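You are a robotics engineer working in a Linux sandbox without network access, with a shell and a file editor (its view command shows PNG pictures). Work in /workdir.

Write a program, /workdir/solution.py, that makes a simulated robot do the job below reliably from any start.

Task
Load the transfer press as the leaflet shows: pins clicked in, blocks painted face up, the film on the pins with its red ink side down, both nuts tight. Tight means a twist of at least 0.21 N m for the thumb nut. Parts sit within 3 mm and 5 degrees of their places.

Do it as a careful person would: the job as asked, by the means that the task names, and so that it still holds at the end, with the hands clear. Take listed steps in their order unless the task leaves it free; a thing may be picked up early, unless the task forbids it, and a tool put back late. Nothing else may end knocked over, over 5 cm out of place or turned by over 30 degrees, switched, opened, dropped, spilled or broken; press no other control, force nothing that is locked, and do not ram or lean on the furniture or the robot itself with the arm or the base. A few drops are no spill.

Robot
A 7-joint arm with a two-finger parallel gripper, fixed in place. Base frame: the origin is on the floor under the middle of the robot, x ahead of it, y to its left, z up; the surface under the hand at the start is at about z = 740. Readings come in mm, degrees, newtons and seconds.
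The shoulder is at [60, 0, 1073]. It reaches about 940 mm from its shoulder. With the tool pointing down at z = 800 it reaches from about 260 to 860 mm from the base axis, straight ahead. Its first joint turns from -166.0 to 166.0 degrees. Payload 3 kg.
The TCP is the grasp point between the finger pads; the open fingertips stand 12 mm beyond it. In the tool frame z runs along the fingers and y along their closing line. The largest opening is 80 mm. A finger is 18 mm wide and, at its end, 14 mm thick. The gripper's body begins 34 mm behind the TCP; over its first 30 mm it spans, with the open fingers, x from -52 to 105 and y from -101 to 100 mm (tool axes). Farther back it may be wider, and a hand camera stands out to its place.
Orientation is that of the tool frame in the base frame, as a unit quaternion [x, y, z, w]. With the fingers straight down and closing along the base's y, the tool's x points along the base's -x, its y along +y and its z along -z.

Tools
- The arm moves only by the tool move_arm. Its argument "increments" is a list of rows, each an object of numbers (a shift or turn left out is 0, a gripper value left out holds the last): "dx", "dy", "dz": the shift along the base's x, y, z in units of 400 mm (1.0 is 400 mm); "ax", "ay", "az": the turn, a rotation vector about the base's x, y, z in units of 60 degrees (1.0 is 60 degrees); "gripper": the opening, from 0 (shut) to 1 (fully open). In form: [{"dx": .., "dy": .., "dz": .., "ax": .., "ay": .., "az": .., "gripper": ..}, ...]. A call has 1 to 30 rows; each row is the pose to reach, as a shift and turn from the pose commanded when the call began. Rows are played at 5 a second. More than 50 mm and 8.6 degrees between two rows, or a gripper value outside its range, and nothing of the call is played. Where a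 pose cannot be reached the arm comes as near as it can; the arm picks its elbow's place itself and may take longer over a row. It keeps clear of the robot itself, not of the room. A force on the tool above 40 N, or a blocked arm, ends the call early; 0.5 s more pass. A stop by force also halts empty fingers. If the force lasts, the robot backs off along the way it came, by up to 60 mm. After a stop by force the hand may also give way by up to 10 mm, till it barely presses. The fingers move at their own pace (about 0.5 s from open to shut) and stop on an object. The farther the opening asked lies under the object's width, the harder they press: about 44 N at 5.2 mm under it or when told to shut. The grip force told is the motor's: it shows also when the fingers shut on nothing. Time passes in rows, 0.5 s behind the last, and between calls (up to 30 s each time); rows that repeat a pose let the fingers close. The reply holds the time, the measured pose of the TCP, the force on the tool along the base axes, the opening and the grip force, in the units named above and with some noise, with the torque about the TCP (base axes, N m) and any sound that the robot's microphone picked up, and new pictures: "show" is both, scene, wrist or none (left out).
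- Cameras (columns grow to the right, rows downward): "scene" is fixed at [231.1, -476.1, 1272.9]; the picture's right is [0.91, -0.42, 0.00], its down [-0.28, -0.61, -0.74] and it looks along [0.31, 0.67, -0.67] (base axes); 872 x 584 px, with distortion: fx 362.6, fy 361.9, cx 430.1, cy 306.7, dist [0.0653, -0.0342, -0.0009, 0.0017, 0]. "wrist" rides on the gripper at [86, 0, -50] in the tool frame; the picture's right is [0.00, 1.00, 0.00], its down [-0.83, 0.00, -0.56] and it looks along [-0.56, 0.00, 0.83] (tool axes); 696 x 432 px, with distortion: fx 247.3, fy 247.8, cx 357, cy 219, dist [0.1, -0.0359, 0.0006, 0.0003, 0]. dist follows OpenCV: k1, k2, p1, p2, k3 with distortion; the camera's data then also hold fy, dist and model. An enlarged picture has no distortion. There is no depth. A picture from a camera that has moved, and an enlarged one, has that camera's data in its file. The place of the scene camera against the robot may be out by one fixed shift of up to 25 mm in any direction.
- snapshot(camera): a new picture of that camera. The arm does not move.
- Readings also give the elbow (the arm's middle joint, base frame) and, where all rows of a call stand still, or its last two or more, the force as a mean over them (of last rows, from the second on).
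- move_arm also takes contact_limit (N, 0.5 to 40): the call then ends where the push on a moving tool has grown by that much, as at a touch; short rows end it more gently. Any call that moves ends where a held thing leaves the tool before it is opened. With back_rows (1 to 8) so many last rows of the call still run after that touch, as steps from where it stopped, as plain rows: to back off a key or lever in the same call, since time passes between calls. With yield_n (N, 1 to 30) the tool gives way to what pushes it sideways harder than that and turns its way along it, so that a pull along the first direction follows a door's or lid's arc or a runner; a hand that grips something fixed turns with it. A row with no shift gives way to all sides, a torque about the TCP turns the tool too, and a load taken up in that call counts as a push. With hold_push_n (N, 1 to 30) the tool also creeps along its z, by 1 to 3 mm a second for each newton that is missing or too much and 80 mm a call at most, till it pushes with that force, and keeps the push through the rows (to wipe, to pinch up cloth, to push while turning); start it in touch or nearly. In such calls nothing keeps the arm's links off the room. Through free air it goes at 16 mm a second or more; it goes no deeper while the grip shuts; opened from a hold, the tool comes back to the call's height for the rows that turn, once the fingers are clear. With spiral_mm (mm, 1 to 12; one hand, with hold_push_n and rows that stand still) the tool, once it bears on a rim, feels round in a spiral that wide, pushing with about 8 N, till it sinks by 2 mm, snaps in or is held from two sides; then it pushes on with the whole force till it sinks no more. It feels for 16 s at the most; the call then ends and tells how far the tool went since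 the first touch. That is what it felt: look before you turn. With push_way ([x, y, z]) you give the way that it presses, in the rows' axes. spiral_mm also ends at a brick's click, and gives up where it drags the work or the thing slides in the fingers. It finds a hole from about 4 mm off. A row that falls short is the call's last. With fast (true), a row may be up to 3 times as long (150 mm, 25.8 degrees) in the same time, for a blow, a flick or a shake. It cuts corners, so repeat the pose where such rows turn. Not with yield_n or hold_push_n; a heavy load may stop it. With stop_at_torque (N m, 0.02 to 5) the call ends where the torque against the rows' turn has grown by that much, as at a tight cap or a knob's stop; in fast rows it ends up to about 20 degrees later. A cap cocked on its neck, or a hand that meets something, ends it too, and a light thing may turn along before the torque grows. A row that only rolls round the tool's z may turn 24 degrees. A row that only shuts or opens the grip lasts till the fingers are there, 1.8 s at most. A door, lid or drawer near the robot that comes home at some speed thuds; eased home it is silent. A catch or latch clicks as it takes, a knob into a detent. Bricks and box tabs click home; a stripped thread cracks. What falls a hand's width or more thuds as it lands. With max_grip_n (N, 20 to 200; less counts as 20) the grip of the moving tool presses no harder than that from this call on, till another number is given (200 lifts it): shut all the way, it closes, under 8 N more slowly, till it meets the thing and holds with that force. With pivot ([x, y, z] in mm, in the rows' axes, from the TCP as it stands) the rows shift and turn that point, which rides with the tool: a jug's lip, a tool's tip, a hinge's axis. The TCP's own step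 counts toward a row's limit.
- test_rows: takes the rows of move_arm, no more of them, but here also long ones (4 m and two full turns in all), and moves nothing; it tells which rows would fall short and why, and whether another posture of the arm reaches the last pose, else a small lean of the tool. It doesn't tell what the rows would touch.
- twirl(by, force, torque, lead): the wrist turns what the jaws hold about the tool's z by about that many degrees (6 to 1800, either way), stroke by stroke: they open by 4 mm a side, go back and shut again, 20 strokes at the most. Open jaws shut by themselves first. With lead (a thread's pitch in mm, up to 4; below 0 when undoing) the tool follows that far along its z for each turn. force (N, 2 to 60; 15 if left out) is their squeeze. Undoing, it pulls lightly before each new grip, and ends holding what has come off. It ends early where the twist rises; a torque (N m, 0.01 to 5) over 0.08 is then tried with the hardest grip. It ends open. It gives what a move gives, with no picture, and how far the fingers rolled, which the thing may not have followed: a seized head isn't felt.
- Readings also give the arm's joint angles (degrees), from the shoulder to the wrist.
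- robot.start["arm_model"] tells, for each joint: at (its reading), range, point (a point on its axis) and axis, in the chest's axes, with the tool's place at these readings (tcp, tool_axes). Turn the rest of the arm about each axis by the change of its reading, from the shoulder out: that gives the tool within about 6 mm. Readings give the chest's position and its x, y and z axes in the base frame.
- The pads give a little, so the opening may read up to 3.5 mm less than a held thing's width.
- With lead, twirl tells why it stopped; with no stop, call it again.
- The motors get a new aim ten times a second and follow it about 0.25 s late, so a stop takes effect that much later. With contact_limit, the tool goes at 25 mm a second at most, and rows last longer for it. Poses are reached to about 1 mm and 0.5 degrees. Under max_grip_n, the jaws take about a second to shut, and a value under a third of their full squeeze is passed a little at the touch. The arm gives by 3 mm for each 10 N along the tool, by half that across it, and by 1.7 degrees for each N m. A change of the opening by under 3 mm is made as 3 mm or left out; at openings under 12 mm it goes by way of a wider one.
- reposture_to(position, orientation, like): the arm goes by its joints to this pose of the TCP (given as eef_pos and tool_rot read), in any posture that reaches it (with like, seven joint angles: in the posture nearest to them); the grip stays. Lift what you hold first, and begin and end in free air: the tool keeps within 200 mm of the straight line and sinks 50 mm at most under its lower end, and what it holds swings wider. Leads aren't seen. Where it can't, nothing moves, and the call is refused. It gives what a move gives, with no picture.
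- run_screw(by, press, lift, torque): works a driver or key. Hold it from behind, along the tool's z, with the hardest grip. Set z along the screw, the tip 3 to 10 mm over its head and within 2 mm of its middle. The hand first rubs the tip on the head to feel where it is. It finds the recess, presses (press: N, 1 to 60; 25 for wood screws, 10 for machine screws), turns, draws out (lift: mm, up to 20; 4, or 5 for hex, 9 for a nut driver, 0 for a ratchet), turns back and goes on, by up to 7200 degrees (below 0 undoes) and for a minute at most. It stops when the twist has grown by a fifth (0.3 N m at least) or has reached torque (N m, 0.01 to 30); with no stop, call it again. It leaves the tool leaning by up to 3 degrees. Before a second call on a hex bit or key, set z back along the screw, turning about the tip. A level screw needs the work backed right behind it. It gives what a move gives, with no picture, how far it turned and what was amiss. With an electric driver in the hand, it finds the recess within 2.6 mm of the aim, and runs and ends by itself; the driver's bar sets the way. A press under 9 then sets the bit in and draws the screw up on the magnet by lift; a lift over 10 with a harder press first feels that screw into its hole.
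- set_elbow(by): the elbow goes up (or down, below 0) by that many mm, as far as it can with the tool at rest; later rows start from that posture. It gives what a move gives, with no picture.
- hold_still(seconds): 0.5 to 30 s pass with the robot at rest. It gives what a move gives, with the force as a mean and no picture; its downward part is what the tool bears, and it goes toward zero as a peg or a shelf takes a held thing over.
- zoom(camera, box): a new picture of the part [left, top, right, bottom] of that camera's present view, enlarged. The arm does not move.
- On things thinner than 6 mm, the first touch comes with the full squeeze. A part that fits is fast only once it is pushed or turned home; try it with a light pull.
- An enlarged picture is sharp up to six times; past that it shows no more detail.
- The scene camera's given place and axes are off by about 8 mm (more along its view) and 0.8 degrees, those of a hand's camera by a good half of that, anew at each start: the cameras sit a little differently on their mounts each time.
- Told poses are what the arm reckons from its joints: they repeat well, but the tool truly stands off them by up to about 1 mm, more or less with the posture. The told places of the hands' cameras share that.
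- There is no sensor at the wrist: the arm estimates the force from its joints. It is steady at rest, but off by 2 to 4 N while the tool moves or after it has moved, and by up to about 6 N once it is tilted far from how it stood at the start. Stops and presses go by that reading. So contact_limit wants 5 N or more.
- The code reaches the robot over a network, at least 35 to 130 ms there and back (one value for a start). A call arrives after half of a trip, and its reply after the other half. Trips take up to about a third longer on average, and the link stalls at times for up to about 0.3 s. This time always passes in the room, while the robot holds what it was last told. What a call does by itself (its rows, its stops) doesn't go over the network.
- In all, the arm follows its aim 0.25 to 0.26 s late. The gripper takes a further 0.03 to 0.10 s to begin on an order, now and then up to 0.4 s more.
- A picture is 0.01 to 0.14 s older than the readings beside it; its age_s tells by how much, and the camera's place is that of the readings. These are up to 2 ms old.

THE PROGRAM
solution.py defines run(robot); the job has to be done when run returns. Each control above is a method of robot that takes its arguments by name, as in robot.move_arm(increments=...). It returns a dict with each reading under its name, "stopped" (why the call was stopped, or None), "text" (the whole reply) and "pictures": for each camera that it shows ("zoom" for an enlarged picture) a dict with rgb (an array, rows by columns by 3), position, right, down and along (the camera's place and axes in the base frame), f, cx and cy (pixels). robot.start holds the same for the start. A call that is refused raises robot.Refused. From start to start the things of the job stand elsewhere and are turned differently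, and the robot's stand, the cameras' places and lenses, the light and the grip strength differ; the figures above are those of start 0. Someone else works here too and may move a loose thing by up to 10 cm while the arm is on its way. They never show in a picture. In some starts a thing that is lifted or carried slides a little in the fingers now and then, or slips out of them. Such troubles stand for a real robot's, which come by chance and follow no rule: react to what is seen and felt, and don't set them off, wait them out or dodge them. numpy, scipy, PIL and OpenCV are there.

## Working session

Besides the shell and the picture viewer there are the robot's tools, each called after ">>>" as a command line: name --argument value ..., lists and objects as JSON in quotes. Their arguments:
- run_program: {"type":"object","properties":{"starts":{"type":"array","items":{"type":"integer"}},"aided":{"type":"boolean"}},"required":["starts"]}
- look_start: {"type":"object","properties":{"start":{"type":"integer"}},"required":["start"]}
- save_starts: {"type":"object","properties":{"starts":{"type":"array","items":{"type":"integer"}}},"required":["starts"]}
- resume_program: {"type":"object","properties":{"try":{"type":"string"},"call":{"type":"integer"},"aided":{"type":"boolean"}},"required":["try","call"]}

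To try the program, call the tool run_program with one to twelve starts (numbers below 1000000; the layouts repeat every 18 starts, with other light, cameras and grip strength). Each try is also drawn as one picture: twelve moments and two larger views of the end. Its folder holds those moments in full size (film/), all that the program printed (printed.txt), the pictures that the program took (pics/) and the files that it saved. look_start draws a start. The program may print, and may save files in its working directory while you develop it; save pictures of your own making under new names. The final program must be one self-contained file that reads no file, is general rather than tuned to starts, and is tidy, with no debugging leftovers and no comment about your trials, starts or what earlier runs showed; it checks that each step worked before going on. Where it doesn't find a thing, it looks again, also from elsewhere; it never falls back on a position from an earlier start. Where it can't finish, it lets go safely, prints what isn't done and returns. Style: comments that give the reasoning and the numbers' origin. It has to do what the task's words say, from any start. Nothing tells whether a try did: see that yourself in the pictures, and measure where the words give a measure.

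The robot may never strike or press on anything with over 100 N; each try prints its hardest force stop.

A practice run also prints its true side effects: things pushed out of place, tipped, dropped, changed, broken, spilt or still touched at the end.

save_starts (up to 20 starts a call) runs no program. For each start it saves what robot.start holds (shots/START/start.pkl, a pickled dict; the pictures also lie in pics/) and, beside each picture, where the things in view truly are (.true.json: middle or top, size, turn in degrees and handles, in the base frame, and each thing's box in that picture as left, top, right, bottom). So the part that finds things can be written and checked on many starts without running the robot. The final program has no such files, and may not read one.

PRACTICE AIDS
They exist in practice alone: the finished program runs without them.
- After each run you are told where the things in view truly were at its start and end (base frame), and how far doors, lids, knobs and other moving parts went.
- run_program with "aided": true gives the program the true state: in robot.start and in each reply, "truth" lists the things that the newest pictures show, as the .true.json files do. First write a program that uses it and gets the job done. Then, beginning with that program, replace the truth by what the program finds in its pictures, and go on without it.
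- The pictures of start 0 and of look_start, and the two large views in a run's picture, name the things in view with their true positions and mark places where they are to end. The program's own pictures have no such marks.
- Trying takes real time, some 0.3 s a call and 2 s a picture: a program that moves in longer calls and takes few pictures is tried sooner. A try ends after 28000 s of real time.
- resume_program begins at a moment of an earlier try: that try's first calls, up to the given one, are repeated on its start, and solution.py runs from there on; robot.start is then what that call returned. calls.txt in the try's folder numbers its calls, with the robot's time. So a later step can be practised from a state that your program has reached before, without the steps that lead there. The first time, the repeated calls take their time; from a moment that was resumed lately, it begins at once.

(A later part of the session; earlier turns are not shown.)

View /tmp/m.png

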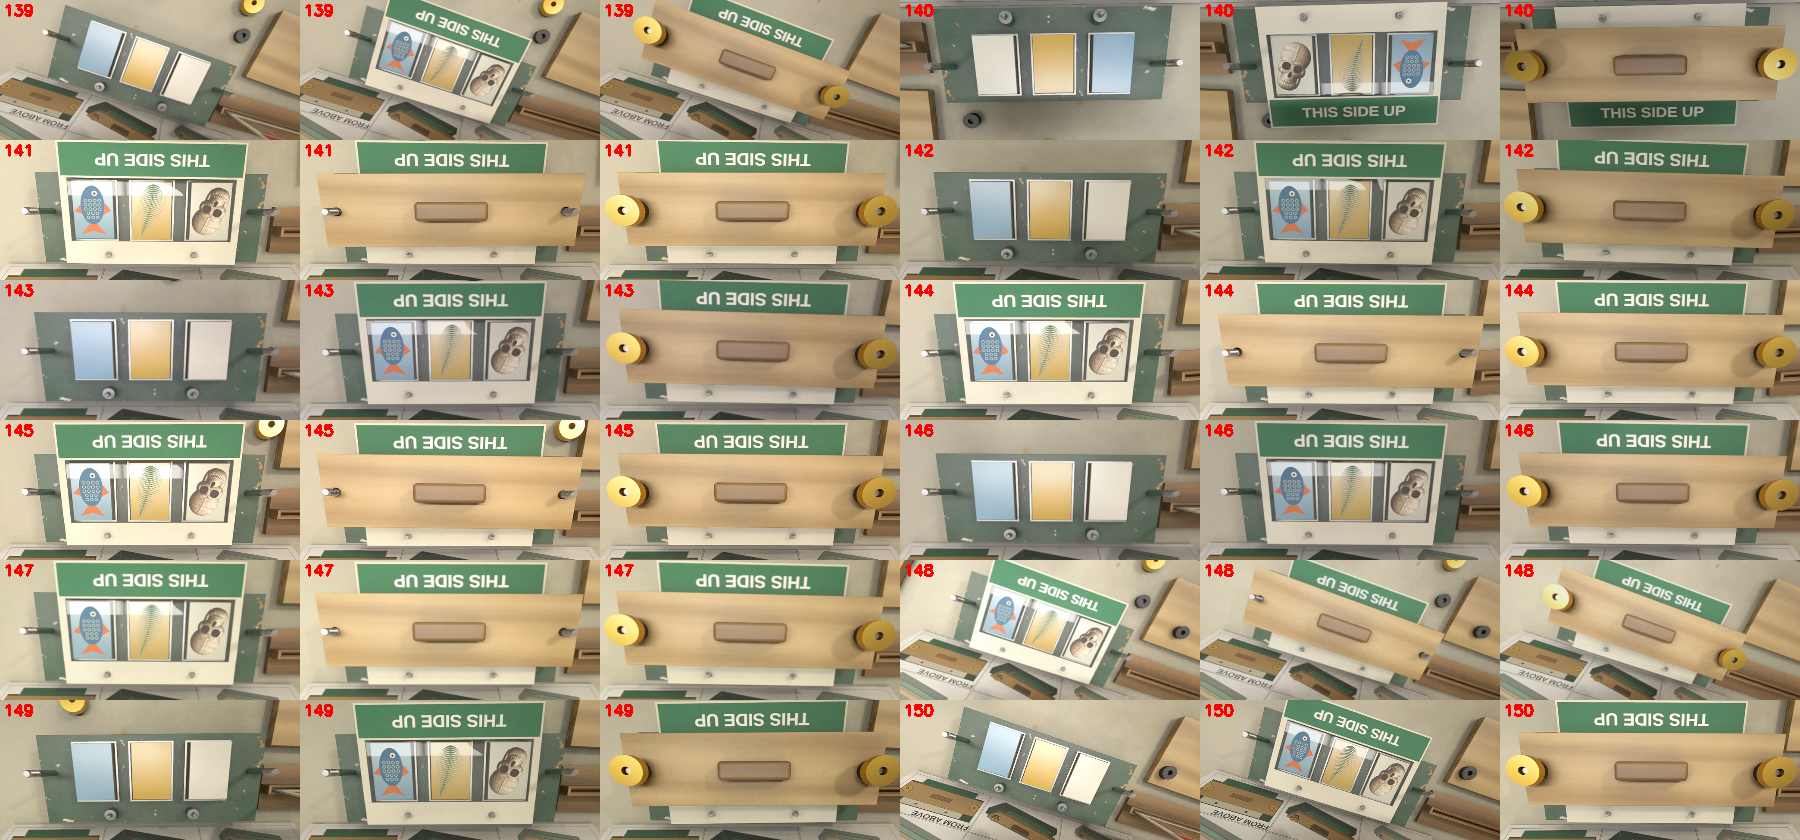

